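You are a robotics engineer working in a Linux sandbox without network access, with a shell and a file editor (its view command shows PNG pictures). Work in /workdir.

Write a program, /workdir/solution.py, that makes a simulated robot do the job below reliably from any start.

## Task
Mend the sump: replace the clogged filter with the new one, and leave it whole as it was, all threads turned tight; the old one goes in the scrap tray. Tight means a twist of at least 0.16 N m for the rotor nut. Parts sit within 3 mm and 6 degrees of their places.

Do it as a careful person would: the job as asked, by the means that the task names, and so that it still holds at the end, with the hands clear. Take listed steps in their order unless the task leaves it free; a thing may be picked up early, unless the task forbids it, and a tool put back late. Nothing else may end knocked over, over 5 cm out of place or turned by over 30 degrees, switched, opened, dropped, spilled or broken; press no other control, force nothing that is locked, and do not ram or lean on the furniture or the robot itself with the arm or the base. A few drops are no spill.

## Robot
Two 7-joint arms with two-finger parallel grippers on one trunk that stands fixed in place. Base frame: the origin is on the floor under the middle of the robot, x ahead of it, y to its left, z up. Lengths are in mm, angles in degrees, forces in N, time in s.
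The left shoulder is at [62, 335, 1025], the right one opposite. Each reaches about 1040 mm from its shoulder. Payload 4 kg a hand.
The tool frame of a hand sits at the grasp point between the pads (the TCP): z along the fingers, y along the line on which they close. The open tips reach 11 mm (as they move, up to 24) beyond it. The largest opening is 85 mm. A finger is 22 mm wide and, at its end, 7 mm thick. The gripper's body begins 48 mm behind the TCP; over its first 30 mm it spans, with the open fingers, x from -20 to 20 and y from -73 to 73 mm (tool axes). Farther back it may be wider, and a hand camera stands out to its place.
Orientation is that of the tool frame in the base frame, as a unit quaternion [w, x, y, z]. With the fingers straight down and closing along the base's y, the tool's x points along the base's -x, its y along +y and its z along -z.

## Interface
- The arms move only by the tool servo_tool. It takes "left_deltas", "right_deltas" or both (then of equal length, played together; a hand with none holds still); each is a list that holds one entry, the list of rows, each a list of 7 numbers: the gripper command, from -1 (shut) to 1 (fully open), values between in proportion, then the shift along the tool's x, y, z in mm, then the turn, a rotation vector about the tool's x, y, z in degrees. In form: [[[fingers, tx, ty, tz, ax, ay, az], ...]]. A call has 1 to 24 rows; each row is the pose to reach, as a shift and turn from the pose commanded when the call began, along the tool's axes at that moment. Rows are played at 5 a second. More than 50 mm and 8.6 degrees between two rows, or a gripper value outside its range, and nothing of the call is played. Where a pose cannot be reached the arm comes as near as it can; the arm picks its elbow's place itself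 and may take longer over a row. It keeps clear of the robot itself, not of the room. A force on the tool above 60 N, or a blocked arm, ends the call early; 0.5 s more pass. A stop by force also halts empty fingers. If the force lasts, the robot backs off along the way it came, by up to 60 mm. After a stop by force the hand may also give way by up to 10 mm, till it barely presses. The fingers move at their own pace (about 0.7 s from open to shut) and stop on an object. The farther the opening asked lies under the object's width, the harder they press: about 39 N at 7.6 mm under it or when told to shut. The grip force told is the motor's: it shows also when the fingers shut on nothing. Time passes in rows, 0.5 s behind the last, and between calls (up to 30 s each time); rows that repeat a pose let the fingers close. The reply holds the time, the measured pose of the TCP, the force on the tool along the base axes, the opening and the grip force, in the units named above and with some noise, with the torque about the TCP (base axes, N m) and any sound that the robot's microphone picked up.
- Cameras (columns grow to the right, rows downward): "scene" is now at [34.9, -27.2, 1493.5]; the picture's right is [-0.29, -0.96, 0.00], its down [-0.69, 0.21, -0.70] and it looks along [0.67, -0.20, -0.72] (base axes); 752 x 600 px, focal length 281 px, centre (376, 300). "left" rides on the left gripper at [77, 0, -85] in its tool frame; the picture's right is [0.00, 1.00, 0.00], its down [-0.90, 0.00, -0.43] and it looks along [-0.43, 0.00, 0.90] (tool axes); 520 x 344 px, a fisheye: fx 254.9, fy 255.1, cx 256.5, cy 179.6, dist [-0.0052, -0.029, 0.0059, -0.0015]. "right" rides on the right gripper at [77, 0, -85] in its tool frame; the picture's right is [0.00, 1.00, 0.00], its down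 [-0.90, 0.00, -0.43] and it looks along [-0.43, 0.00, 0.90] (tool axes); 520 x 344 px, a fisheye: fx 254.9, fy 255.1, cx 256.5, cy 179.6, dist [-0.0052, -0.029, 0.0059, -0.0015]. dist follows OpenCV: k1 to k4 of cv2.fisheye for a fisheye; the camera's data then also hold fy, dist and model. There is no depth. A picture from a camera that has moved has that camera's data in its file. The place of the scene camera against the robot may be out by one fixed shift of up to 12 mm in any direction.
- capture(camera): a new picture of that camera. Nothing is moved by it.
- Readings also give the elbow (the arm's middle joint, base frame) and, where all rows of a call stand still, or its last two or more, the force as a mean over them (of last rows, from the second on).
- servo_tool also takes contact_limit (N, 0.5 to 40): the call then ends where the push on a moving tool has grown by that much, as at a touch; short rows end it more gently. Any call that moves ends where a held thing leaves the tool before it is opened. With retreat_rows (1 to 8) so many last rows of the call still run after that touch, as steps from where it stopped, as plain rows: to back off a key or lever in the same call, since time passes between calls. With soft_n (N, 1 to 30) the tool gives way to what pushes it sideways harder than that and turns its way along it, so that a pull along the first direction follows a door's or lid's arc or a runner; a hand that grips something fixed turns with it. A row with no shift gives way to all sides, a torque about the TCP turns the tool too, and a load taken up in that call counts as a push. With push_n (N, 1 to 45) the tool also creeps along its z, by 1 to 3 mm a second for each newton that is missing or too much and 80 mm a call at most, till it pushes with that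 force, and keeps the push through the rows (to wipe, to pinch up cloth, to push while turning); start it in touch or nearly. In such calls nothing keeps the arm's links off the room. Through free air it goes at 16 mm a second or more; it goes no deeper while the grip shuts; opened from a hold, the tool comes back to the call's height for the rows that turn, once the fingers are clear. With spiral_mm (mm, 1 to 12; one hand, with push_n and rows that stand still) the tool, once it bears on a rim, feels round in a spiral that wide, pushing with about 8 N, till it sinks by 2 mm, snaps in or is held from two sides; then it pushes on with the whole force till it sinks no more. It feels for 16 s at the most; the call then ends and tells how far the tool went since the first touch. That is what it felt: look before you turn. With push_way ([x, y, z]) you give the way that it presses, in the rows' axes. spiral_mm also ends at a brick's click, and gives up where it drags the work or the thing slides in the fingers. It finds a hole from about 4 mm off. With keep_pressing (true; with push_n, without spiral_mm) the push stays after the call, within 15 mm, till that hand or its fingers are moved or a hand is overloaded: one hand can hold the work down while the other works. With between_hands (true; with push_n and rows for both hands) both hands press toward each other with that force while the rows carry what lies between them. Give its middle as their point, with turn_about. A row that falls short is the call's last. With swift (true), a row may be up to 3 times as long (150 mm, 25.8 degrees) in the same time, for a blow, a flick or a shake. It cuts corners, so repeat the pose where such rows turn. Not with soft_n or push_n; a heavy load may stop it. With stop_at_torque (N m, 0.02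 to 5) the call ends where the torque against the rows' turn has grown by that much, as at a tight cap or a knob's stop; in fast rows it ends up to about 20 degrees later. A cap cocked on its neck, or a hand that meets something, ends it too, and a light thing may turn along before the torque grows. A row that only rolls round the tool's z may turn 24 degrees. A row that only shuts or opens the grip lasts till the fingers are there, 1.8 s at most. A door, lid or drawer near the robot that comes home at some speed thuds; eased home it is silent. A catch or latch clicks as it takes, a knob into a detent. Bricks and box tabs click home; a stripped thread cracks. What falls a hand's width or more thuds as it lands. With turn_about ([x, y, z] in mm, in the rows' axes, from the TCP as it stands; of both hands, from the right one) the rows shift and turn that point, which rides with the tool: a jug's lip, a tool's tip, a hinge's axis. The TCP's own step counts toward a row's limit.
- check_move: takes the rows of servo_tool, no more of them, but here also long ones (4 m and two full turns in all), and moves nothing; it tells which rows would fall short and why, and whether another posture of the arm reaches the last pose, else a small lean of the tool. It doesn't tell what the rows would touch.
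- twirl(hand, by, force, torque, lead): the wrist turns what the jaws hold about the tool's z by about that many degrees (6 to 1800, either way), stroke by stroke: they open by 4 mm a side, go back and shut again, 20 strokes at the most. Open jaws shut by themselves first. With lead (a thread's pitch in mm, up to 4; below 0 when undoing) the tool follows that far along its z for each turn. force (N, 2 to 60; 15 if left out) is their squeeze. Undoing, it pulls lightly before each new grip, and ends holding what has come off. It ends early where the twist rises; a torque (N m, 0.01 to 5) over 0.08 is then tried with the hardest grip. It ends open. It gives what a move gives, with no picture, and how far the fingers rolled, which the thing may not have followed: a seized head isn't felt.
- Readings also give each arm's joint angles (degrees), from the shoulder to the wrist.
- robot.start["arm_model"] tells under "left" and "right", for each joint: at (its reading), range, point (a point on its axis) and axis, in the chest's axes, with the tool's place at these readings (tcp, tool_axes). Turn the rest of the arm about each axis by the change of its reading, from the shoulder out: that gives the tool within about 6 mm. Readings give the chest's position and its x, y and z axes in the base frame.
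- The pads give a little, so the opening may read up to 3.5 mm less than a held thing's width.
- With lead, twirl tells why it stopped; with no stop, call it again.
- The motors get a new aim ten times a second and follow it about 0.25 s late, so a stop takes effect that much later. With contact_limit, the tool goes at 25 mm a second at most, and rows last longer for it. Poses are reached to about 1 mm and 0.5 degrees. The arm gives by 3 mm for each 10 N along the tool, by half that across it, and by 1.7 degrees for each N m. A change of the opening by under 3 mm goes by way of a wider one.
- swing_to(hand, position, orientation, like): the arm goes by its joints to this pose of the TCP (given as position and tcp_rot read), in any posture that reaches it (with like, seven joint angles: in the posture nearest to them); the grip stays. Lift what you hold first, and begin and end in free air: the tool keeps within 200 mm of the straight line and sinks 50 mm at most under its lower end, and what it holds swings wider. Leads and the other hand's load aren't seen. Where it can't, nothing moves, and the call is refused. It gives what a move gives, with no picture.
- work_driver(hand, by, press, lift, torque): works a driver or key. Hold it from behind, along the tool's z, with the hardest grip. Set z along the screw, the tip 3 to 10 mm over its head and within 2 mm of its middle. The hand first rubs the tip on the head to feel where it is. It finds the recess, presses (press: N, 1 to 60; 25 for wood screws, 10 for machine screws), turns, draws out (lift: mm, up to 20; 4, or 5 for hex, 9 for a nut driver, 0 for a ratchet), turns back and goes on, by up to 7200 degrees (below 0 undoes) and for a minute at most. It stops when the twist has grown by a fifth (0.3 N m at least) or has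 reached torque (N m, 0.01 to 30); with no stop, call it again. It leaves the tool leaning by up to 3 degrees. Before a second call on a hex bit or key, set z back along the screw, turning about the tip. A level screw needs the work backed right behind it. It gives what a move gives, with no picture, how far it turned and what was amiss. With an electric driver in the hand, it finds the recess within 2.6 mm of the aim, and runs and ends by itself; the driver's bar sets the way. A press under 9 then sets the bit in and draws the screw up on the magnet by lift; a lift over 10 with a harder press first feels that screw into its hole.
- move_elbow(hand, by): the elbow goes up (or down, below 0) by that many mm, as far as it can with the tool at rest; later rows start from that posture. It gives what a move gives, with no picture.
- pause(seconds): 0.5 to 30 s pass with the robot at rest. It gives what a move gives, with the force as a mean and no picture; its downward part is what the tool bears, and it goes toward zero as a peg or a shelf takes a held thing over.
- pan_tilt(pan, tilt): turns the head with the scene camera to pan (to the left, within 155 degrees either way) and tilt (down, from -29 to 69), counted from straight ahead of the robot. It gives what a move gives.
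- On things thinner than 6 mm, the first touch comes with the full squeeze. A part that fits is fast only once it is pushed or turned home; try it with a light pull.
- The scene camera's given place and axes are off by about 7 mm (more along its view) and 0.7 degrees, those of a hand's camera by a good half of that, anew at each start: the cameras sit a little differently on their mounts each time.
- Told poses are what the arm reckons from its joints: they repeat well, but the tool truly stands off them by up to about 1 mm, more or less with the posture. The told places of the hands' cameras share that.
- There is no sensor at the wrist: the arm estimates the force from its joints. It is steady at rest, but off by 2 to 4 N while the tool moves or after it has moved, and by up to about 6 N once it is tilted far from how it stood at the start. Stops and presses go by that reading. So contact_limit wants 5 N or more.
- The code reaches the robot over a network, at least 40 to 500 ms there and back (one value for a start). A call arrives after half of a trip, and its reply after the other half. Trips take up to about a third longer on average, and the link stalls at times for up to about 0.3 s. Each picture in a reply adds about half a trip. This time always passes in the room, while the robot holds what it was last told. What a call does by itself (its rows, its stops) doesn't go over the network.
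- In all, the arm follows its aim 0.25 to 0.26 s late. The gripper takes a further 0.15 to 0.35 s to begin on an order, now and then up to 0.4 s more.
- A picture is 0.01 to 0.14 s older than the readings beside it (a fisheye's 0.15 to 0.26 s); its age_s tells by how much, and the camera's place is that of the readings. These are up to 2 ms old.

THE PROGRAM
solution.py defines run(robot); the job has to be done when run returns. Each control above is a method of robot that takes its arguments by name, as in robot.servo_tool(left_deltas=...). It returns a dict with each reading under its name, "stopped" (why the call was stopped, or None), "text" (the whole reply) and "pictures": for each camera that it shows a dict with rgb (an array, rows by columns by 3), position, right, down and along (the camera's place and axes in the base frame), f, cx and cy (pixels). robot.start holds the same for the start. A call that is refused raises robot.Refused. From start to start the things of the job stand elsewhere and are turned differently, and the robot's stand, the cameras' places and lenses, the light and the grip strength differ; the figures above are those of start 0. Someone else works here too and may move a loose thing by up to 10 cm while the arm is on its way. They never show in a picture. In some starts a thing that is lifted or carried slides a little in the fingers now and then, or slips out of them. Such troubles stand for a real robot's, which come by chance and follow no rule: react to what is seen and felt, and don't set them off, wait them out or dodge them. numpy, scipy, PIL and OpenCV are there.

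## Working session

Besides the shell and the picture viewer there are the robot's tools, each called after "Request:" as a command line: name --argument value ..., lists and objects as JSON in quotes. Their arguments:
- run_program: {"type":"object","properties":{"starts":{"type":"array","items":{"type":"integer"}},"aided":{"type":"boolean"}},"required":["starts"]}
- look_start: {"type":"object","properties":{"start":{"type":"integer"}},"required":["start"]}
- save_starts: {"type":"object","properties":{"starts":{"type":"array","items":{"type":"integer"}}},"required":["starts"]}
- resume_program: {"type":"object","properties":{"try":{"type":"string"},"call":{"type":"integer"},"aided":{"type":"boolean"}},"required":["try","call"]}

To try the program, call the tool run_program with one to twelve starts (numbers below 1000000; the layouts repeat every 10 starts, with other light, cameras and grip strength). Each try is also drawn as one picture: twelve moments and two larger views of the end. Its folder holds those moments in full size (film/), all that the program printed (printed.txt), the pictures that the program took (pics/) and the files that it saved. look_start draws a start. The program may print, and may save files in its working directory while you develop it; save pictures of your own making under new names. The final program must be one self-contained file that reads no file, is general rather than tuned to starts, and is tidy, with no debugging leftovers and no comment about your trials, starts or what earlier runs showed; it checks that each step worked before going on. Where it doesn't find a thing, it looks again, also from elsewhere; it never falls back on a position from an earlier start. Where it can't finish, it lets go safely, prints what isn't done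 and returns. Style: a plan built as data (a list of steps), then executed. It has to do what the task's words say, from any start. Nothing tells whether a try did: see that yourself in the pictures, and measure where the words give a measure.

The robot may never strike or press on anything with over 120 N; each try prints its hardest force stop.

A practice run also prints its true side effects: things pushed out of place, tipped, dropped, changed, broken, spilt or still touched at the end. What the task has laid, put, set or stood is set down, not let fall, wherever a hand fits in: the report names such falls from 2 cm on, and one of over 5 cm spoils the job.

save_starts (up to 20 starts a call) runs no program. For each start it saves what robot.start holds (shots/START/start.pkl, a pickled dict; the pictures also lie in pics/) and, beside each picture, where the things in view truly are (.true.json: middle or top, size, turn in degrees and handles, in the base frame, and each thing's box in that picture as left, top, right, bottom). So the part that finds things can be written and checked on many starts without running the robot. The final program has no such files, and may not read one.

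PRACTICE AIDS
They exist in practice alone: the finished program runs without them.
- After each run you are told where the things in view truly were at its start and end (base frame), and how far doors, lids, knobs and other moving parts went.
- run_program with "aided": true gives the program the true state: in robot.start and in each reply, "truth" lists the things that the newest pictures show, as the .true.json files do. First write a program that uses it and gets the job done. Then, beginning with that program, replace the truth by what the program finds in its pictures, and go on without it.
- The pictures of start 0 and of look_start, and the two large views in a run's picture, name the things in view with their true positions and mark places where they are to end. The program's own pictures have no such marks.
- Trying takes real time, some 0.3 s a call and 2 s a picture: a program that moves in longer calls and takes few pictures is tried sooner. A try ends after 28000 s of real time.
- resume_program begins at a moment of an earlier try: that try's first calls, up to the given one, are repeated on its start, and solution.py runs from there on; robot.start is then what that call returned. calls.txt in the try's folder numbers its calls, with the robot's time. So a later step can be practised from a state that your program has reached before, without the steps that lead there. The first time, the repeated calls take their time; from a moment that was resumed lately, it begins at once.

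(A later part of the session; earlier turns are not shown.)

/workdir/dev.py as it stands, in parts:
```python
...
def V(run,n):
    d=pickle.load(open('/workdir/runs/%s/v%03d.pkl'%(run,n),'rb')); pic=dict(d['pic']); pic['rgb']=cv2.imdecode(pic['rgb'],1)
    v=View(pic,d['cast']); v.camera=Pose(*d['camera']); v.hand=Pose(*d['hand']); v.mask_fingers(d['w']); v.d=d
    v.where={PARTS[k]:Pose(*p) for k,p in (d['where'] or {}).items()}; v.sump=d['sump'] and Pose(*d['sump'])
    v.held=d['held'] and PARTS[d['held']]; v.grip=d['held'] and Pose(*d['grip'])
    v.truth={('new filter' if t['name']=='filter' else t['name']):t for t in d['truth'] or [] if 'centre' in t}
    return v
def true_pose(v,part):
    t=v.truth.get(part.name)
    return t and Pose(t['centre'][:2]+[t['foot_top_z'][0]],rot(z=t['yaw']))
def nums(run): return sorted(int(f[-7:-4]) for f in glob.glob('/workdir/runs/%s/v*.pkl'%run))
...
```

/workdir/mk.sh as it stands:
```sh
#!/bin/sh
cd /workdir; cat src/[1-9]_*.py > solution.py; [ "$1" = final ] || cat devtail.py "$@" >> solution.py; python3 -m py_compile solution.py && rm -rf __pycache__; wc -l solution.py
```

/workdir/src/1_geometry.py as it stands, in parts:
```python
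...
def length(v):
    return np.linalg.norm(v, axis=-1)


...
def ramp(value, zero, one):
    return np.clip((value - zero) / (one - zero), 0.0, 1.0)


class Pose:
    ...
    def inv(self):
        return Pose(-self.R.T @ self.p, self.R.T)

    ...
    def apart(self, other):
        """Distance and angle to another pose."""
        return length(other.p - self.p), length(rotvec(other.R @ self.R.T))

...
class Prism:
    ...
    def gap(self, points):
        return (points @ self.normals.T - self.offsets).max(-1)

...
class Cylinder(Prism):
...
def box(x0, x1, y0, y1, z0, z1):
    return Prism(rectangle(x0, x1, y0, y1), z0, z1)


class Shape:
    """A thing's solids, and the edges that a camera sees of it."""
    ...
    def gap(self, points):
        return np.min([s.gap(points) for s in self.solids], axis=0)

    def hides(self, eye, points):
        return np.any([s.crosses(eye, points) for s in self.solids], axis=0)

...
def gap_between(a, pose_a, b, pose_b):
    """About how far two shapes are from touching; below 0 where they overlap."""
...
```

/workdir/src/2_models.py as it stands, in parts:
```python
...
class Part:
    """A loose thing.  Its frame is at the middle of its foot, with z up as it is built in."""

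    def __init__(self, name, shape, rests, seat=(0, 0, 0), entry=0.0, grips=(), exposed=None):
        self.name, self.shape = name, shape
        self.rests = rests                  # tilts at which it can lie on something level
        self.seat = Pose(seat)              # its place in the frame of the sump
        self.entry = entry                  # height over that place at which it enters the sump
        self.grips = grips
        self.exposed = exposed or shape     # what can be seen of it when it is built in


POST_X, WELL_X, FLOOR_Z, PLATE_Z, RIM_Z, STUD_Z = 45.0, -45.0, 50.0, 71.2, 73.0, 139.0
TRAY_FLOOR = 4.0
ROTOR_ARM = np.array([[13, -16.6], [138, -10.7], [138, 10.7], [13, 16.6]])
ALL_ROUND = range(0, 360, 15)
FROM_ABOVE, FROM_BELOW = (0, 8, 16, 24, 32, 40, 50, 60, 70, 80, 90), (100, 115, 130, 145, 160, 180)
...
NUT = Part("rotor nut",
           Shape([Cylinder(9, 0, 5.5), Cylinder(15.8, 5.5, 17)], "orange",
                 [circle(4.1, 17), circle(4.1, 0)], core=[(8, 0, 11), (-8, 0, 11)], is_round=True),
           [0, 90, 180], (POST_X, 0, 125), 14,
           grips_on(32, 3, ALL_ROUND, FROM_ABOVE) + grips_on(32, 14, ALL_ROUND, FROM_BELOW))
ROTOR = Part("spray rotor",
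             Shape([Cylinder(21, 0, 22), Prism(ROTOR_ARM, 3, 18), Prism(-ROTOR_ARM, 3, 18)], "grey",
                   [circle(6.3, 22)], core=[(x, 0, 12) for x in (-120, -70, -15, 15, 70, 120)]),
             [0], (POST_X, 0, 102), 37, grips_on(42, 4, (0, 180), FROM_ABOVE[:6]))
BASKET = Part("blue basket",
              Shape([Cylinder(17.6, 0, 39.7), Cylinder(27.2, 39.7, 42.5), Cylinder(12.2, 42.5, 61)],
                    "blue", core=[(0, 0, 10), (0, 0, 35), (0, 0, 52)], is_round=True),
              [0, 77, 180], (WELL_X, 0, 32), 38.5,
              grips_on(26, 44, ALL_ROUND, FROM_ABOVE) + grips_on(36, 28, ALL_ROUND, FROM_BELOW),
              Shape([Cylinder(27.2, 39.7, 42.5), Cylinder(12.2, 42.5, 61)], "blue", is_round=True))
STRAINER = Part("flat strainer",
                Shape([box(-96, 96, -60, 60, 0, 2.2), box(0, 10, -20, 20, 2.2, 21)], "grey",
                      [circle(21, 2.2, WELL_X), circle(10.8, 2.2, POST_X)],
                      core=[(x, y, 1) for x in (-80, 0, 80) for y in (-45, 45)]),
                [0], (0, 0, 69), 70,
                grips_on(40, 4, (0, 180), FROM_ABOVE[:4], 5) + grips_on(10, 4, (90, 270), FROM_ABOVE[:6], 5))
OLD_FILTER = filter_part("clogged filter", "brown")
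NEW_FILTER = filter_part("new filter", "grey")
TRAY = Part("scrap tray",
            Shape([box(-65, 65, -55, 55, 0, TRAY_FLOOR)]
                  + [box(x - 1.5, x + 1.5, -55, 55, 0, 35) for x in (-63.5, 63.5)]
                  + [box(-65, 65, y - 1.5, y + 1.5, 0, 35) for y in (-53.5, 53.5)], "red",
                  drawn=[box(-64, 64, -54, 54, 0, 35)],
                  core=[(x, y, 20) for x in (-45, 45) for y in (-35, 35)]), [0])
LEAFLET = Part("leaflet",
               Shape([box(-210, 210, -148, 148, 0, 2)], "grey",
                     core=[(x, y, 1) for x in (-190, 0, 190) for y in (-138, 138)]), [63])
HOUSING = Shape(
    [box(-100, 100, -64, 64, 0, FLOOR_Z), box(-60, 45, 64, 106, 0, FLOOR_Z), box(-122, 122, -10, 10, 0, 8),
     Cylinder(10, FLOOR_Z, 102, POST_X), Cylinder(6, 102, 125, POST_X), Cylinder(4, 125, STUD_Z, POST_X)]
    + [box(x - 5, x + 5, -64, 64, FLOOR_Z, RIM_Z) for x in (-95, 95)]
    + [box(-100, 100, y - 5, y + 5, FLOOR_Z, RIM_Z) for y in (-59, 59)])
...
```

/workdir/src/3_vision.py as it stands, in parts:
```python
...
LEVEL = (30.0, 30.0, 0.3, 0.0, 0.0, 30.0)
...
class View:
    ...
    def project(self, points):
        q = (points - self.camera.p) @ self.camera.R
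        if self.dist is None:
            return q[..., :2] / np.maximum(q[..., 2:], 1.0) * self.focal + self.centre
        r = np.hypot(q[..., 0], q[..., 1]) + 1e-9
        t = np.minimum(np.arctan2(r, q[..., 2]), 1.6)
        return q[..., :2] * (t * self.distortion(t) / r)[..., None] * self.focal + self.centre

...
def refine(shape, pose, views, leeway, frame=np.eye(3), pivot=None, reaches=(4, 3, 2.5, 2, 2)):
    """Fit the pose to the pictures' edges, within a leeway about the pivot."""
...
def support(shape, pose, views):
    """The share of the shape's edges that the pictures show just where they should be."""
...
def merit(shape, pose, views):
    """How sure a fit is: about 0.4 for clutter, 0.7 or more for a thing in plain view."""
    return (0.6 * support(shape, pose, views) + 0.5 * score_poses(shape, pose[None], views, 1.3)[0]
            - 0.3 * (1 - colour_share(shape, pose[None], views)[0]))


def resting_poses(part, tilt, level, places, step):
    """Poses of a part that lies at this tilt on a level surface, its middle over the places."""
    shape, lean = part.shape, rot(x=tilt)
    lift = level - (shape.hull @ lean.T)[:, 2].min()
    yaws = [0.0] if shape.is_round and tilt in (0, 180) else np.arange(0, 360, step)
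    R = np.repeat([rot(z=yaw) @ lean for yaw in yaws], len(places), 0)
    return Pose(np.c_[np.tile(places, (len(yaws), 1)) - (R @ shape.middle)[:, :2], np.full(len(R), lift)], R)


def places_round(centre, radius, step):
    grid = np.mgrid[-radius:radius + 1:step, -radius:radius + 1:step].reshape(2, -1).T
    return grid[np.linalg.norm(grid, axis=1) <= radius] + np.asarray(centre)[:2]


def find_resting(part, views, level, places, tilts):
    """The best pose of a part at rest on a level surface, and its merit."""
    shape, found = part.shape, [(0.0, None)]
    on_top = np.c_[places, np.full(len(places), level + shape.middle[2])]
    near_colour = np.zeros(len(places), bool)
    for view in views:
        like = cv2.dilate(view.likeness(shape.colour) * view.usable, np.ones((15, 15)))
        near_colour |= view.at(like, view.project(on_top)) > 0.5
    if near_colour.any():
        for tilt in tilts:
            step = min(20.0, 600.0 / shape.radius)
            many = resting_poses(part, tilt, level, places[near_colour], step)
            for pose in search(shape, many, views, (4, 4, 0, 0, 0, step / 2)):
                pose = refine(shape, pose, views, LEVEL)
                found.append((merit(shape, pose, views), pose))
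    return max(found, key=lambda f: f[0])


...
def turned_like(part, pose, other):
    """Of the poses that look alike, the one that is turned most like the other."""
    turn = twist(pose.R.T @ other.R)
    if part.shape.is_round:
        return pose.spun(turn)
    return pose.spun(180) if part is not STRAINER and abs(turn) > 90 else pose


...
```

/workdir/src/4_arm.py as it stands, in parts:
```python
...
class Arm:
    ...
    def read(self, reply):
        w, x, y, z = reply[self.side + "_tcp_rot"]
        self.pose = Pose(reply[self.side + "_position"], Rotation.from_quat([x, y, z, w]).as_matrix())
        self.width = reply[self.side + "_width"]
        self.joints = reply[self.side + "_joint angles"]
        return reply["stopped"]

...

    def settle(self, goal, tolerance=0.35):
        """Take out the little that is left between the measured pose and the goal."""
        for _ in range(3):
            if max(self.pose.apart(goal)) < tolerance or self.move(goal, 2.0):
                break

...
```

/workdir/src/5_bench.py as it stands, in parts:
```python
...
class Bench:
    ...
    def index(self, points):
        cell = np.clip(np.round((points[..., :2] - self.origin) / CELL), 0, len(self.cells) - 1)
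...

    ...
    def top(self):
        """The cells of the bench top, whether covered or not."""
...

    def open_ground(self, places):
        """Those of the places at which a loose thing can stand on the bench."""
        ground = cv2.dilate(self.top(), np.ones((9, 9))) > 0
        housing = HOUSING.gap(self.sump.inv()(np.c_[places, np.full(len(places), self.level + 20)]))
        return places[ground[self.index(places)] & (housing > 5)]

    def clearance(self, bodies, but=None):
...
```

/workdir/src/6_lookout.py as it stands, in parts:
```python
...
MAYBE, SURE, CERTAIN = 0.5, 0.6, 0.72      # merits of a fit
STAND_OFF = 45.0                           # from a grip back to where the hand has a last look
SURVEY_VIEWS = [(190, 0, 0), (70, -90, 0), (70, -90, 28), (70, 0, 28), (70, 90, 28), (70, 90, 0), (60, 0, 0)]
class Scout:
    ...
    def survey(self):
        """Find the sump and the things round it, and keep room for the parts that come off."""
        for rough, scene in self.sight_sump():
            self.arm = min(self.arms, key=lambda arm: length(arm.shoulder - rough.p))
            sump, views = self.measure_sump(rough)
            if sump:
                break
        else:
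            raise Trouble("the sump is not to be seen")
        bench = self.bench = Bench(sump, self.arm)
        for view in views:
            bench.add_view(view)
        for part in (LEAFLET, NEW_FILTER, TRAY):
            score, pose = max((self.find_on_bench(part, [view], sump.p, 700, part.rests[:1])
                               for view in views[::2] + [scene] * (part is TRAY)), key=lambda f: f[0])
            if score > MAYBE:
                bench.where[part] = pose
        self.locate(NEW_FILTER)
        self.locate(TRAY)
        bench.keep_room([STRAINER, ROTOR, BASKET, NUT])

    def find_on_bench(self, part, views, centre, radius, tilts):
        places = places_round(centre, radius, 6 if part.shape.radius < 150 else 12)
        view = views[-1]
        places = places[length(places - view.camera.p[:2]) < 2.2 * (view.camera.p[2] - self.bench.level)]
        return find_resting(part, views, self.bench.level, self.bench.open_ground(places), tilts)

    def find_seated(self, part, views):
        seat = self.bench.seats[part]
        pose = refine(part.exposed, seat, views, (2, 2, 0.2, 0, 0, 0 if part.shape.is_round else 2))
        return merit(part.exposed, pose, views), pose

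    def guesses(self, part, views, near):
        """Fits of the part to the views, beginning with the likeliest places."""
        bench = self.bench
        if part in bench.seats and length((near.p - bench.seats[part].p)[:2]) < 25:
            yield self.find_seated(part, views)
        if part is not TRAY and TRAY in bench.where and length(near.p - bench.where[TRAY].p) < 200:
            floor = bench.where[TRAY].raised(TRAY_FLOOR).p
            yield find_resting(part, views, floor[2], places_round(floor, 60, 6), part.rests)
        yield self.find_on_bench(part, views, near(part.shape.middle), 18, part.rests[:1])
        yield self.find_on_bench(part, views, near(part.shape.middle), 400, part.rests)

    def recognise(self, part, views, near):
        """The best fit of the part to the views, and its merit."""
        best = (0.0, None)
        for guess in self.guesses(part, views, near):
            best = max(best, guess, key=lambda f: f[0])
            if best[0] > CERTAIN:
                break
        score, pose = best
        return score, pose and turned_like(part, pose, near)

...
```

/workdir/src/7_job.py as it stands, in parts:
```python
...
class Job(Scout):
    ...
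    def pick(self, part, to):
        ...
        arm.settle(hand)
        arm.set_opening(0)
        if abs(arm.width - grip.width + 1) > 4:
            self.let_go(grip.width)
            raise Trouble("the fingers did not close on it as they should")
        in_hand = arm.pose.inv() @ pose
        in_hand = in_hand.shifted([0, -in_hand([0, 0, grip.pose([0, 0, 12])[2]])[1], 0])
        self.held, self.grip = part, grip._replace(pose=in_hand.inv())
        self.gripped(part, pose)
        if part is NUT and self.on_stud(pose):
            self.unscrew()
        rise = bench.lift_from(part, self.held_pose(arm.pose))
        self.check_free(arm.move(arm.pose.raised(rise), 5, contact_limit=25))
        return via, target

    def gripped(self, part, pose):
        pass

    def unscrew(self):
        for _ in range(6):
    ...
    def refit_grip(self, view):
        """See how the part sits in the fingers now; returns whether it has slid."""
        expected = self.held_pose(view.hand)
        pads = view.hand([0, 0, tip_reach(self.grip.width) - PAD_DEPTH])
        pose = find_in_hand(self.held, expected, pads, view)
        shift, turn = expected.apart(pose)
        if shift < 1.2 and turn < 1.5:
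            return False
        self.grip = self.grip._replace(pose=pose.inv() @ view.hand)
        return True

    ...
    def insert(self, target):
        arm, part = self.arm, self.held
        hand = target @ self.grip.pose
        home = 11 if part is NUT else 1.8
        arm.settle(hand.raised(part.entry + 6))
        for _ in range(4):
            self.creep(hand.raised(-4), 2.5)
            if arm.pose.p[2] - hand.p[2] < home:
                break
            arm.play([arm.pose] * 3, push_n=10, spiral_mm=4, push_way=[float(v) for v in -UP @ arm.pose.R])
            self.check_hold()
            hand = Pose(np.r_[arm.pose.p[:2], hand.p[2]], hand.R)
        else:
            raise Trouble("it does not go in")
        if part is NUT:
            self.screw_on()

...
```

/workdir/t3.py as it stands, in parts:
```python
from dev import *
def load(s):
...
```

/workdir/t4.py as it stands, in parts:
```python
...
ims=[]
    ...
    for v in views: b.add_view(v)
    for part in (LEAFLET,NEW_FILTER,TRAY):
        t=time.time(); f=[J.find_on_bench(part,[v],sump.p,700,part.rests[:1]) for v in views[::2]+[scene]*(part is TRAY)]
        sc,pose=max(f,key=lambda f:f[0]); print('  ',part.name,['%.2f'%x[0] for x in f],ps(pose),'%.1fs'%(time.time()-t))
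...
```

View /workdir/v/a.png

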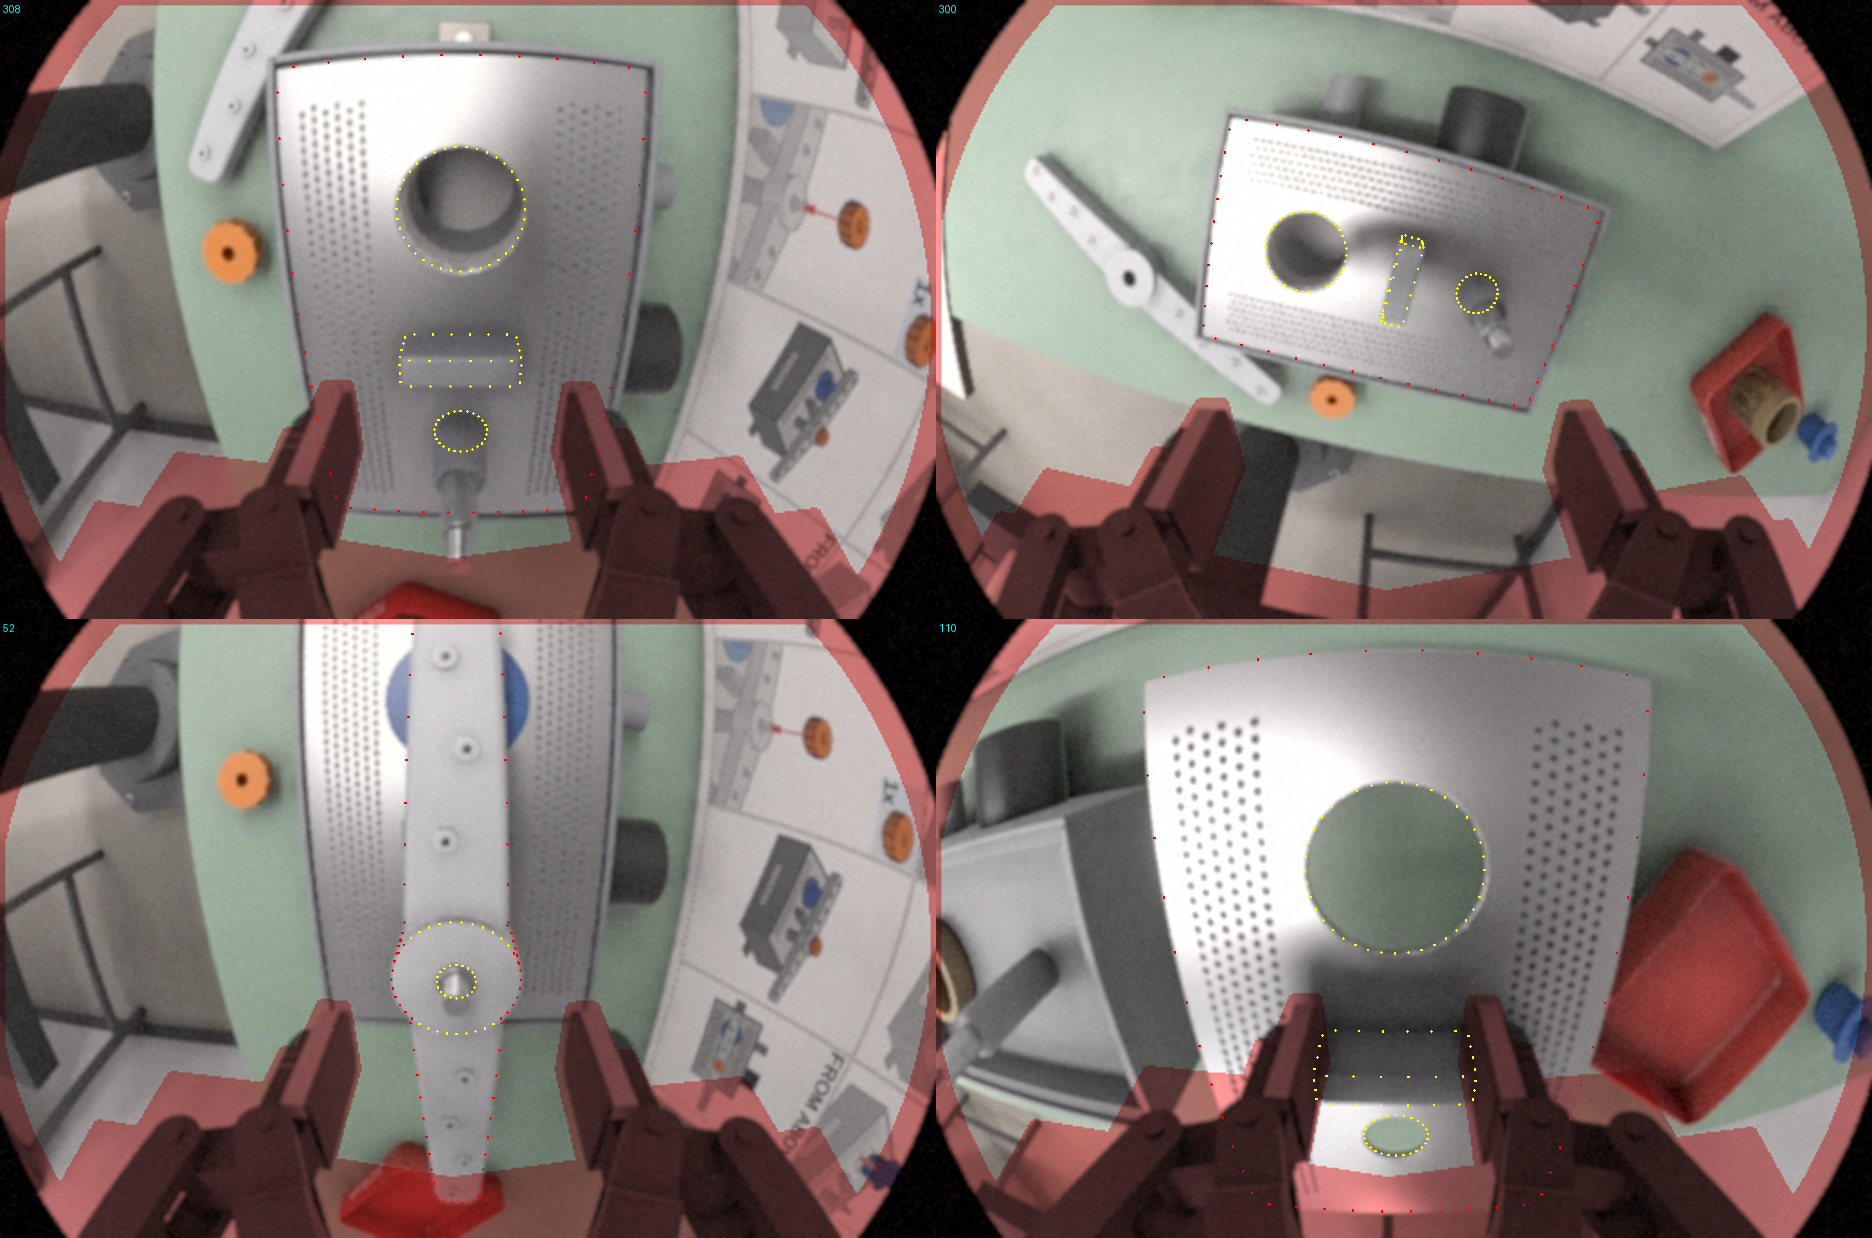

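```bash
cd /workdir && cat > t6.py <<'E'
from dev import *
for part in (NUT,ROTOR,BASKET,STRAINER,OLD_FILTER,NEW_FILTER):
    pos=[];neg=[]
    for run in sys.argv[1:]:
        for n in nums(run):
            v=V(run,n)
            if not v.sump or v.held: continue
            seat=v.sump@part.seat
            d=length(v.project(seat(part.shape.middle))-v.centre)
            if d>170 or length(v.camera.p-seat.p)>330: continue
            t=true_pose(v,part); there=t is not None and length(t.p-seat.p)<5
            order=[NUT,ROTOR,BASKET,STRAINER]
            above=order[:order.index(part)] if part in order else order
            if any(true_pose(v,a) is not None and length(true_pose(v,a).p-(v.sump@a.seat).p)<5 for a in above): continue
            pose=refine(part.exposed,seat,[v],(2,2,.2,0,0,0 if part.shape.is_round else 2))
            (pos if there else neg).append('%.2f'%merit(part.exposed,pose,[v]))
    print(part.name,'\n there',' '.join(sorted(pos)),'\n absent',' '.join(sorted(neg)[::-1][:25]))
E
python3 t6.py 012_start0 012_start2 012_start7
```

```text
rotor nut 
 there 0.94 0.95 0.96 0.97 0.97 0.98 0.98 0.98 0.99 0.99 1.00 
 absent -0.31 -0.29 -0.29 -0.28 -0.28 -0.27 -0.27 -0.26 -0.26 -0.26 -0.25 -0.25 -0.24 -0.24 -0.23 -0.23 -0.23 -0.23 -0.23 -0.22 -0.22 -0.22 -0.22 -0.22 -0.21
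spray rotor 
 there 0.72 0.77 0.81 0.83 
 absent 0.25 0.21 0.20 0.19 0.19 0.19 0.19 0.19 0.19 0.19 0.18 0.18 0.18 0.17 0.17 0.16 0.15 0.14 0.11 0.10 0.10 0.10 0.09 0.09 0.09
blue basket 
 there 0.99 0.99 1.01 1.03 
 absent 0.13 0.09 0.03 -0.22 -0.21 -0.21 -0.19 -0.18 -0.18 -0.17 -0.17 -0.17 -0.17 -0.17 -0.17 -0.17 -0.17 -0.16 -0.16 -0.16 -0.16 -0.15 -0.15 -0.15 -0.15
flat strainer 
 there 0.57 0.60 0.62 0.62 0.64 0.64 0.65 0.67 0.67 0.68 0.68 0.68 0.68 0.68 0.68 0.69 0.69 0.70 0.70 0.70 0.70 0.71 0.71 0.71 0.71 0.71 0.71 0.72 0.72 0.72 0.72 0.72 0.72 0.72 0.73 0.73 0.73 0.73 0.73 0.73 0.74 0.74 0.75 0.75 0.76 0.76 0.77 
 absent 0.66 0.61 0.47
clogged filter 
 there 0.96 0.98 
 absent 0.54
new filter 
 there 0.84 
 absent 0.38 0.36
```

```bash
cd /workdir && cat > t6b.py <<'E'
from dev import *
TAB=Shape([box(0,10,-20,20,2.2,21)],'grey')
for run in sys.argv[1:]:
    for n in nums(run):
        v=V(run,n); part=STRAINER
        if not v.sump or v.held: continue
        seat=v.sump@part.seat
        d=length(v.project(seat(part.shape.middle))-v.centre)
        if d>170 or length(v.camera.p-seat.p)>330: continue
        t=true_pose(v,part); there=t is not None and length(t.p-seat.p)<5
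        if any(true_pose(v,a) is not None and length(true_pose(v,a).p-(v.sump@a.seat).p)<5 for a in [NUT,ROTOR,BASKET]): continue
        pose=refine(part.exposed,seat,[v],(2,2,.2,0,0,2))
        f=[merit(k.exposed,refine(k.exposed,v.sump@k.seat,[v],(2,2,.2,0,0,0)),[v]) for k in (OLD_FILTER,NEW_FILTER)]
        ring=Shape([Cylinder(26,61,62.5)],'grey',is_round=True)
        print(run,n,there,'%.2f'%merit(part.exposed,pose,[v]),'tab %.2f %.2f'%(merit(TAB,pose,[v]),support(TAB,pose,[v])),'filter %.2f %.2f'%tuple(f),'ring %.2f'%support(ring,v.sump@OLD_FILTER.seat,[v]))
E
python3 t6b.py 012_start0 012_start2 012_start7
```

```text
012_start2 93 True 0.70 tab 0.38 0.46 filter 0.03 0.33 ring 0.07
012_start2 95 True 0.70 tab 0.63 0.69 filter 0.04 0.32 ring 0.00
012_start2 97 True 0.70 tab 0.42 0.47 filter 0.01 0.31 ring 0.03
012_start2 99 True 0.72 tab 0.62 0.75 filter 0.03 0.33 ring 0.00
012_start2 101 True 0.72 tab 0.54 0.67 filter 0.13 0.38 ring 0.05
012_start2 103 True 0.71 tab 0.48 0.54 filter 0.10 0.32 ring 0.01
012_start2 105 True 0.76 tab 0.64 0.74 filter 0.03 0.33 ring 0.09
012_start2 117 True 0.72 tab 0.60 0.75 filter 0.11 0.36 ring 0.05
012_start2 119 True 0.73 tab 0.52 0.59 filter 0.16 0.32 ring 0.02
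012_start2 121 True 0.73 tab 0.58 0.68 filter 0.04 0.34 ring 0.10
012_start2 133 True 0.71 tab 0.51 0.63 filter 0.12 0.36 ring 0.03
012_start2 135 True 0.72 tab 0.47 0.52 filter 0.12 0.32 ring 0.01
012_start2 137 True 0.73 tab 0.54 0.63 filter 0.04 0.34 ring 0.13
012_start2 149 True 0.71 tab 0.55 0.67 filter 0.13 0.36 ring 0.05
012_start2 151 True 0.72 tab 0.46 0.50 filter 0.15 0.33 ring 0.01
012_start2 153 True 0.75 tab 0.62 0.75 filter 0.05 0.35 ring 0.08
012_start2 165 True 0.73 tab 0.60 0.76 filter 0.10 0.36 ring 0.05
012_start2 167 True 0.73 tab 0.52 0.59 filter 0.14 0.33 ring 0.03
012_start2 169 True 0.74 tab 0.62 0.73 filter 0.03 0.33 ring 0.08
012_start2 181 True 0.74 tab 0.64 0.82 filter 0.12 0.38 ring 0.02
012_start2 183 True 0.70 tab 0.44 0.46 filter 0.16 0.33 ring 0.01
012_start2 185 True 0.77 tab 0.59 0.69 filter 0.03 0.33 ring 0.05
012_start2 197 True 0.72 tab 0.62 0.78 filter 0.11 0.36 ring 0.04
012_start2 199 True 0.73 tab 0.55 0.64 filter 0.15 0.32 ring 0.03
012_start2 201 True 0.76 tab 0.65 0.78 filter 0.04 0.34 ring 0.09
012_start7 95 True 0.71 tab 0.50 0.63 filter 0.01 0.31 ring 0.03
012_start7 99 True 0.75 tab 0.62 0.70 filter 0.07 0.37 ring 0.04
012_start7 101 True 0.68 tab 0.46 0.44 filter 0.05 0.32 ring 0.04
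012_start7 119 False 0.47 tab 0.07 0.12 filter 0.98 0.38 ring 0.99
012_start7 121 False 0.61 tab 0.05 0.08 filter 0.96 0.36 ring 0.88
012_start7 238 False 0.66 tab 0.11 0.15 filter 0.54 0.84 ring 0.47
012_start7 298 True 0.64 tab 0.49 0.54 filter -0.09 0.21 ring 0.03
012_start7 300 True 0.68 tab 0.54 0.69 filter -0.01 0.29 ring 0.06
012_start7 304 True 0.65 tab 0.59 0.65 filter -0.02 0.28 ring 0.02
012_start7 306 True 0.71 tab 0.59 0.68 filter 0.09 0.39 ring 0.05
012_start7 308 True 0.62 tab 0.49 0.52 filter -0.09 0.21 ring 0.05
012_start7 310 True 0.67 tab 0.51 0.63 filter -0.02 0.28 ring 0.03
012_start7 314 True 0.68 tab 0.67 0.77 filter -0.01 0.29 ring 0.02
012_start7 316 True 0.72 tab 0.63 0.73 filter 0.10 0.40 ring 0.08
012_start7 318 True 0.64 tab 0.51 0.53 filter -0.08 0.22 ring 0.09
012_start7 320 True 0.68 tab 0.53 0.68 filter -0.00 0.30 ring 0.04
012_start7 324 True 0.67 tab 0.68 0.79 filter -0.01 0.29 ring 0.03
012_start7 326 True 0.71 tab 0.64 0.72 filter 0.10 0.40 ring 0.03
012_start7 328 True 0.62 tab 0.50 0.51 filter -0.07 0.23 ring 0.03
012_start7 330 True 0.69 tab 0.55 0.69 filter 0.01 0.31 ring 0.06
012_start7 334 True 0.68 tab 0.64 0.73 filter 0.01 0.31 ring 0.04
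012_start7 336 True 0.60 tab 0.45 0.48 filter -0.10 0.20 ring 0.02
012_start7 338 True 0.69 tab 0.52 0.65 filter 0.00 0.30 ring 0.06
012_start7 342 True 0.68 tab 0.65 0.76 filter -0.02 0.28 ring 0.01
012_start7 344 True 0.57 tab 0.43 0.42 filter -0.07 0.23 ring 0.03
```

```bash
cd /workdir && cat > sub.py <<'E'
import glob
def sub(f,a,b):
    f=glob.glob('/workdir/src/%s_*.py'%f)[0] if len(str(f))==1 else f
    s=open(f).read(); assert s.count(a)==1,(f,s.count(a),a); open(f,'w').write(s.replace(a,b))
E
python3 - <<'E'
from sub import sub
sub(2,'''grips=(), exposed=None):''','''grips=(), exposed=None, token=None):''')
sub(2,'''when it is built in

''','''when it is built in
        self.token = token                  # a detail that tells it from things of like outline

''')
sub(2,'''STRAINER = Part("flat strainer",
                Shape([box(-96, 96, -60, 60, 0, 2.2), box(0, 10, -20, 20, 2.2, 21)], "grey",''','''STRAINER = Part("flat strainer",
                Shape([box(-96, 96, -60, 60, 0, 2.2), STRAINER_TAB], "grey",''')
sub(2,'''FROM_ABOVE[:6], 5))''','''FROM_ABOVE[:6], 5),
                token=Shape([STRAINER_TAB]))''')
sub(2,'''ALL_ROUND = range''','''STRAINER_TAB = box(0, 10, -20, 20, 2.2, 21)
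ALL_ROUND = range''')

sub(3,'''def resting_poses(''','''def part_merit(part, pose, views, built_in=False):
    doubt = 0.35 * ramp(support(part.token, pose, views), 0.35, 0.2) if part.token else 0.0
    return merit(part.exposed if built_in else part.shape, pose, views) - doubt


def resting_poses(''')
sub(3,'''def find_resting(part, views, level, places, tilts):
    """The best pose of a part at rest on a level surface, and its merit."""
    shape, found = part.shape, [(0.0, None)]
''','''def find_resting(part, views, level, places, tilts):
    """Likely poses of a part at rest on a level surface, each with its merit."""
    shape, found = part.shape, []
''')
sub(3,'''                found.append((merit(shape, pose, views), pose))
    return max(found, key=lambda f: f[0])
''','''                found.append((part_merit(part, pose, views), pose))
    return found


def best_of(fits):
    return max([(0.0, None), *fits], key=lambda fit: fit[0])
''')

sub(4,'tolerance=0.35):\n        """Take out the little that is left between the measured pose and the goal."""\n        for _ in range(3):','tolerance=0.6):\n        """Take out the little that is left between the measured pose and the goal."""\n        for _ in range(2):')

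sub(5,'''    def open_ground(self, places):
        """Those of the places at which a loose thing can stand on the bench."""
        ground = cv2.dilate(self.top(), np.ones((9, 9))) > 0
        housing = HOUSING.gap(self.sump.inv()(np.c_[places, np.full(len(places), self.level + 20)]))
        return places[ground[self.index(places)] & (housing > 5)]
''','''    def fixtures(self):
        return [(HOUSING, self.sump)] + [(p.shape, pose) for p, pose in self.where.items() if p is LEAFLET]

    def open_ground(self, places, eye=None):
        """Those of the places at which a loose thing can stand on the bench, and be seen by the eye."""
        keep = cv2.dilate(self.top(), np.ones((9, 9)))[self.index(places)] > 0
        for shape, pose in self.fixtures():
            points = pose.inv()(np.c_[places, np.full(len(places), self.level + 20)])
            keep &= shape.gap(points) > 5
            if eye is not None:
                keep &= ~shape.hides(pose.inv()(eye), points)
        return places[keep]

    def possible(self, part, pose):
        """Whether the part can be there without going through what is fixed."""
        return all(gap_between(part.shape, pose, *fixture) > -4 for fixture in self.fixtures())
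''')

sub(6,'''        for part in (LEAFLET, NEW_FILTER, TRAY):
            score, pose = max((self.find_on_bench(part, [view], sump.p, 700, part.rests[:1])
                               for view in views[::2] + [scene] * (part is TRAY)), key=lambda f: f[0])
            if score > MAYBE:
''','''        singly = [[view] for view in views[::2]]
        for part, groups in ((LEAFLET, [views[::2]]), (NEW_FILTER, singly), (TRAY, singly + [[scene]])):
            score, pose = best_of(self.find_on_bench(part, group, sump.p, 700, part.rests[:1])
                                  for group in groups)
            if score > MAYBE:
''')
sub(6,'''        view = views[-1]
        places = places[length(places - view.camera.p[:2]) < 2.2 * (view.camera.p[2] - self.bench.level)]
        return find_resting(part, views, self.bench.level, self.bench.open_ground(places), tilts)

    def find_seated(self, part, views):
        seat = self.bench.seats[part]
        pose = refine(part.exposed, seat, views, (2, 2, 0.2, 0, 0, 0 if part.shape.is_round else 2))
        return merit(part.exposed, pose, views), pose
''','''        bench, eye = self.bench, views[0].camera.p
        places = bench.open_ground(places[length(places - eye[:2]) < 2.2 * (eye[2] - bench.level)], eye)
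        return best_of(fit for fit in find_resting(part, views, bench.level, places, tilts)
                       if bench.possible(part, fit[1]))

    def find_seated(self, part, views):
        seat = self.bench.seats[part]
        pose = refine(part.exposed, seat, views, (2, 2, 0.2, 0, 0, 0 if part.shape.is_round else 2))
        return part_merit(part, pose, views, built_in=True) + AS_EXPECTED, pose
''')
sub(6,'''            yield find_resting(part, views, floor[2], places_round(floor, 60, 6), part.rests)
        yield self.find_on_bench(part, views, near(part.shape.middle), 18, part.rests[:1])
''','''            yield best_of(find_resting(part, views, floor[2], places_round(floor, 60, 6), part.rests))
        score, pose = self.find_on_bench(part, views, near(part.shape.middle), 18, part.rests[:1])
        yield score + AS_EXPECTED * (pose is not None and max(near.apart(turned_like(part, pose, near))) < 4), pose
''')
sub(6,'''            best = max(best, guess, key=lambda f: f[0])
''','''            best = best_of([best, guess])
''')
sub(6,'''STAND_OFF = 45.0 ''','''AS_EXPECTED = 0.12                         # added for a thing that is just where it should be
STAND_OFF = 45.0 ''')

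sub(7,'''        self.gripped(part, pose)
''','')
sub(7,'''    def gripped(self, part, pose):
        pass

''','')
sub(7,'shift < 1.2 and turn < 1.5','shift < 1.8 and turn < 2.2')
sub(7,'home = 11 if part is NUT else 1.8','home = 11 if part is NUT else 4')
E
python3 - <<'E'
import re
s=open('/workdir/t4.py').read()
s=s.replace("""    for part in (LEAFLET,NEW_FILTER,TRAY):
        t=time.time(); f=[J.find_on_bench(part,[v],sump.p,700,part.rests[:1]) for v in views[::2]+[scene]*(part is TRAY)]""","""    singly=[[v] for v in views[::2]]
    for part,groups in ((LEAFLET, [views[::2]]), (NEW_FILTER, singly), (TRAY, singly + [[scene]])):
        t=time.time(); f=[J.find_on_bench(part,g,sump.p,700,part.rests[:1]) for g in groups]""")
open('/workdir/t4.py','w').write(s)
E
cd /workdir; time python3 t4.py 0 1 2 3 4 5 6 7 8 9
```

```text
0 sump [-0.18  0.74 -0.67] -90.01 1.5s
   leaflet ['0.77'] [ 958.6 -286.4  871.4] yaw -82.8 tilt 63.0 23.6s
   new filter ['0.98', '0.84', '0.45', '0.94'] [727.5 -18.9 739.3] yaw 11.3 tilt 0.0 1.3s
   scrap tray ['0.96', '0.00', '0.00', '0.99', '0.90'] [ 710.3 -556.6  739.3] yaw 67.0 tilt 0.0 2.2s
  kept {'flat strainer': '[ 682.8 -399.3  739.3] yaw 180.0 tilt 0.0', 'spray rotor': '[ 577.8 -639.3  739.3] yaw 90.0 tilt 0.0', 'blue basket': '[607.8 -24.3 739.3] yaw -75.0 tilt 0.0', 'rotor nut': '[592.8  50.7 739.3] yaw -75.0 tilt 0.0'} 1.2s
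1 sump [ 0.59  0.04 -0.34] -90.17 1.6s
   leaflet ['0.34'] [ 558.7 -200.2  871.3] yaw -89.9 tilt 63.0 20.0s
   new filter ['0.28', '0.95', '0.95', '0.48'] [ 833.7 -105.8  739.7] yaw 3.5 tilt 0.0 0.9s
   scrap tray ['0.96', '0.00', '0.00', '1.06', '1.02'] [ 681.7 -487.6  739.7] yaw -66.8 tilt 0.0 1.2s
  kept {'flat strainer': '[608.6 100.  739.7] yaw -90.0 tilt 0.0', 'spray rotor': '[ 728.6 -335.   739.7] yaw 180.0 tilt 0.0', 'blue basket': '[ 608.6 -665.   739.7] yaw -135.0 tilt 0.0', 'rotor nut': '[ 593.6 -395.   739.7] yaw -105.0 tilt 0.0'} 0.7s
2 sump [-0.52  0.44 -1.66] -89.91 0.9s
   leaflet ['0.79'] [ 902.1 -273.   870.4] yaw -87.5 tilt 63.0 15.9s
   new filter ['0.94', '0.98', '0.46', '0.84'] [681.2 129.9 738.4] yaw -12.5 tilt 0.0 0.8s
   scrap tray ['0.83', '0.00', '0.00', '0.43', '0.84'] [ 893.3 -577.5  738.3] yaw 91.2 tilt 0.0 1.2s
  kept {'flat strainer': '[ 682.5 -379.6  738.3] yaw 180.0 tilt 0.0', 'spray rotor': '[ 667.5 -604.6  738.3] yaw 120.0 tilt 0.0', 'blue basket': '[607.4  25.4 738.3] yaw -75.0 tilt 0.0', 'rotor nut': '[ 592.5 -634.6  738.3] yaw -135.0 tilt 0.0'} 0.6s
3 sump [ 0.45  0.38 -0.74] -90.41 1.1s
   leaflet ['0.40'] [565.8  47.7 871.1] yaw -91.2 tilt 63.0 14.4s
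   new filter ['0.84', '0.95', '0.89', '0.47'] [804.5 -56.3 739.3] yaw 6.1 tilt 0.0 0.9s
   scrap tray ['0.98', '0.00', '0.00', '0.97', '1.00'] [ 653.4 -620.7  739.2] yaw -114.4 tilt 0.0 1.3s
  kept {'flat strainer': '[ 683.4 -329.6  739.3] yaw 180.0 tilt 0.0', 'spray rotor': '[ 713.4 -479.6  739.3] yaw 165.0 tilt 0.0', 'blue basket': '[593.4  75.4 739.3] yaw -90.0 tilt 0.0', 'rotor nut': '[ 578.4 -524.6  739.3] yaw -120.0 tilt 0.0'} 0.5s
4 sump [-0.14  0.47 -1.89] -90.20 0.8s
   leaflet ['0.77'] [ 849.  -135.5  870.2] yaw -89.0 tilt 63.0 17.4s
   new filter ['0.93', '0.91', '0.44', '0.92'] [589.7  -5.1 738.1] yaw 17.3 tilt 0.0 1.0s
   scrap tray ['0.91', '0.00', '0.42', '0.48', '0.95'] [ 832.2 -565.6  738.1] yaw 78.5 tilt 0.0 1.5s
  kept {'flat strainer': '[ 652.9 -429.5  738.1] yaw 180.0 tilt 0.0', 'spray rotor': '[ 667.9 -654.5  738.1] yaw 120.0 tilt 0.0', 'blue basket': '[682.8 -24.5 738.1] yaw -75.0 tilt 0.0', 'rotor nut': '[ 697.9 -549.5  738.1] yaw -120.0 tilt 0.0'} 0.6s
5 sump [ 0.1  -0.97 -0.98] -90.11 0.9s
   leaflet ['0.67'] [ 850.7 -379.4  871.1] yaw -85.8 tilt 63.0 20.7s
   new filter ['0.95', '0.97', '0.46', '0.85'] [726.   27.2 739.1] yaw -2.6 tilt 0.0 0.9s
   scrap tray ['1.00', '0.00', '0.00', '0.79', '0.93'] [ 699.5 -746.6  739. ] yaw 73.5 tilt 0.0 1.6s
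  kept {'flat strainer': '[ 653.1 -481.   739. ] yaw 180.0 tilt 0.0', 'spray rotor': '[698.1 -76.  739. ] yaw 180.0 tilt 0.0', 'blue basket': '[ 608.1 -601.   739. ] yaw -135.0 tilt 0.0', 'rotor nut': '[593.1  -1.  739. ] yaw -60.0 tilt 0.0'} 1.2s
6 sump [ 0.07  0.25 -0.14] -89.68 1.5s
   leaflet ['0.73'] [ 980.5 -353.7  871.7] yaw -83.3 tilt 63.0 16.7s
   new filter ['0.91', '0.67', '0.90', '0.86'] [714.7 -42.  739.9] yaw -10.2 tilt 0.0 0.9s
   scrap tray ['1.05', '0.00', '0.00', '0.49', '0.82'] [ 776.7 -704.7  739.8] yaw -86.5 tilt 0.0 1.5s
  kept {'flat strainer': '[ 683.1 -429.8  739.9] yaw 180.0 tilt 0.0', 'spray rotor': '[ 713.1 -549.8  739.9] yaw 180.0 tilt 0.0', 'blue basket': '[608.  -24.8 739.9] yaw -75.0 tilt 0.0', 'rotor nut': '[ 608.1 -624.8  739.9] yaw -120.0 tilt 0.0'} 0.7s
7 sump [ 0.75  0.17 -0.04] -90.12 1.0s
   leaflet ['0.74'] [ 929.7 -152.5  872. ] yaw -90.6 tilt 63.0 19.6s
   new filter ['0.87', '0.39', '0.45', '0.79'] [628.8 149.7 740. ] yaw 4.7 tilt 0.0 0.9s
   scrap tray ['0.95', '0.00', '0.00', '0.93', '0.98'] [ 662.4 -513.6  739.9] yaw 55.0 tilt 0.0 1.4s
  kept {'flat strainer': '[ 733.7 -349.8  740. ] yaw 180.0 tilt 0.0', 'spray rotor': '[ 598.7 -289.8  740. ] yaw -90.0 tilt 0.0', 'blue basket': '[643.7  25.2 740. ] yaw -75.0 tilt 0.0', 'rotor nut': '[598.7 -94.8 740. ] yaw -90.0 tilt 0.0'} 0.7s
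8 sump [-0.12  0.56 -0.75] -90.02 1.1s
   leaflet ['0.70'] [ 977.7 -150.5  871.3] yaw -93.3 tilt 63.0 13.6s
   new filter ['0.94', '0.99', '0.45', '0.93'] [645.3  26.2 739.3] yaw 6.9 tilt 0.0 0.9s
   scrap tray ['1.02', '0.00', '0.08', '1.03', '0.97'] [ 729.6 -548.8  739.3] yaw 109.1 tilt 0.0 1.5s
  kept {'flat strainer': '[ 682.9 -399.4  739.2] yaw 180.0 tilt 0.0', 'spray rotor': '[ 592.9 -639.4  739.2] yaw 90.0 tilt 0.0', 'blue basket': '[577.9 -39.4 739.2] yaw -75.0 tilt 0.0', 'rotor nut': '[ 547.9 -204.4  739.2] yaw -90.0 tilt 0.0'} 0.9s
9 sump [ 1.08  0.13 -1.08] -89.95 1.1s
   leaflet ['0.75'] [ 928.3 -238.6  871. ] yaw -106.4 tilt 63.0 19.8s
   new filter ['0.94', '0.87', '0.48', '0.84'] [607.8 -31.5 738.9] yaw 5.7 tilt 0.0 1.0s
   scrap tray ['1.05', '0.00', '0.00', '0.93', '0.93'] [ 730.  -595.7  738.9] yaw 103.8 tilt 0.0 1.6s
  kept {'flat strainer': '[ 669.1 -414.9  738.9] yaw 180.0 tilt 0.0', 'spray rotor': '[ 609.1 -669.9  738.9] yaw 90.0 tilt 0.0', 'blue basket': '[594.   80.1 738.9] yaw -60.0 tilt 0.0', 'rotor nut': '[ 549.1 -204.9  738.9] yaw -90.0 tilt 0.0'} 0.9s
real	3m49.344s
user	4m0.745s
sys	0m6.209s
```

```bash
cd /workdir && python3 - <<'E'
from sub import sub
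sub(6,'''        singly = [[view] for view in views[::2]]
        for part, groups in ((LEAFLET, [views[::2]]), (NEW_FILTER, singly), (TRAY, singly + [[scene]])):
            score, pose = best_of(self.find_on_bench(part, group, sump.p, 700, part.rests[:1])
                                  for group in groups)
            if score > MAYBE:
''','''        for part in (LEAFLET, NEW_FILTER, TRAY):
            fits = [self.find_on_bench(part, [view], sump.p, 700, part.rests[:1])
                    for view in views[::2] + [scene] * (part is TRAY)]
            if part is LEAFLET:
                poses = [refine(part.shape, pose, views, LEVEL) for _, pose in fits if pose]
                fits = [(merit(part.shape, pose, views), pose) for pose in poses]
            score, pose = best_of(fits)
            if score > MAYBE:
''')
s=open('/workdir/t4.py').read()
a=s.index("    singly="); b=s.index("    t=time.time(); \n")
s=s[:a]+"""    t=time.time(); f=[J.find_on_bench(LEAFLET,[v],sump.p,700,LEAFLET.rests[:1]) for v in views[::2]]
    P=[refine(LEAFLET.shape,p,views,LEVEL) for _,p in f if p]; g=[(merit(LEAFLET.shape,p,views),p) for p in P]
    print(['%.2f'%x[0] for x in f],['%.2f'%x[0] for x in g],ps(best_of(g)[1]),'%.1fs'%(time.time()-t))
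"""
open('/workdir/t4b.py','w').write(s)
E
(python3 t4b.py 0 1 2 3 4 > /tmp/a.txt & python3 t4b.py 5 6 7 8 9 > /tmp/b.txt; wait); cat /tmp/a.txt /tmp/b.txt
```

```text
0 sump [-0.18  0.74 -0.67] -90.01 1.0s
['0.61', '0.78', '0.90', '0.57'] ['0.31', '0.82', '0.82', '0.38'] [ 957.9 -286.4  871.6] yaw -82.6 tilt 63.0 9.6s
1 sump [ 0.59  0.04 -0.34] -90.17 1.4s
['0.62', '0.71', '0.81', '0.63'] ['0.30', '0.75', '0.74', '0.34'] [1008.7 -103.6  871.8] yaw -79.5 tilt 63.0 7.5s
2 sump [-0.52  0.44 -1.66] -89.91 1.0s
['0.59', '0.67', '0.90', '0.44'] ['0.45', '0.85', '0.85', '0.15'] [ 901.5 -273.   870.5] yaw -87.7 tilt 63.0 8.6s
3 sump [ 0.45  0.38 -0.74] -90.41 1.2s
['0.64', '0.67', '0.86', '0.54'] ['0.32', '0.73', '0.75', '0.16'] [968.6 -21.8 871.5] yaw -86.2 tilt 63.0 9.2s
4 sump [-0.14  0.47 -1.89] -90.20 1.2s
['0.71', '0.72', '0.00', '0.79'] ['0.25', '0.65', '0.79'] [ 849.5 -135.6  870.4] yaw -89.1 tilt 63.0 11.1s
5 sump [ 0.1  -0.97 -0.98] -90.11 1.0s
['0.71', '0.80', '0.50', '0.64'] ['0.23', '0.55', '0.04', '0.23'] [ 851.  -377.2  871.1] yaw -87.5 tilt 63.0 11.3s
6 sump [ 0.07  0.25 -0.14] -89.68 1.0s
['0.57', '0.74', '0.76', '0.65'] ['0.32', '0.75', '0.75', '0.43'] [ 979.9 -353.9  871.7] yaw -83.1 tilt 63.0 6.0s
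7 sump [ 0.75  0.17 -0.04] -90.12 1.0s
['0.72', '0.60', '0.80', '0.61'] ['0.22', '0.78', '0.79', '0.23'] [ 929.3 -152.1  872.2] yaw -90.5 tilt 63.0 9.6s
8 sump [-0.12  0.56 -0.75] -90.02 1.0s
['0.58', '0.80', '0.84', '0.61'] ['0.34', '0.79', '0.79', '0.39'] [ 976.7 -151.3  871.5] yaw -93.3 tilt 63.0 6.9s
9 sump [ 1.08  0.13 -1.08] -89.95 1.0s
['0.79', '0.69', '0.78', '0.69'] ['0.46', '0.77', '0.77', '0.40'] [ 927.9 -238.4  871.1] yaw -106.2 tilt 63.0 8.1s
```

```bash
cd /workdir && python3 - <<'E'
from sub import sub
sub(6,'for view in views[::2] + [scene] * (part is TRAY)]','for view in views + [scene] * (part is TRAY)]')
E
./mk.sh
```

```text
1529 solution.py
```

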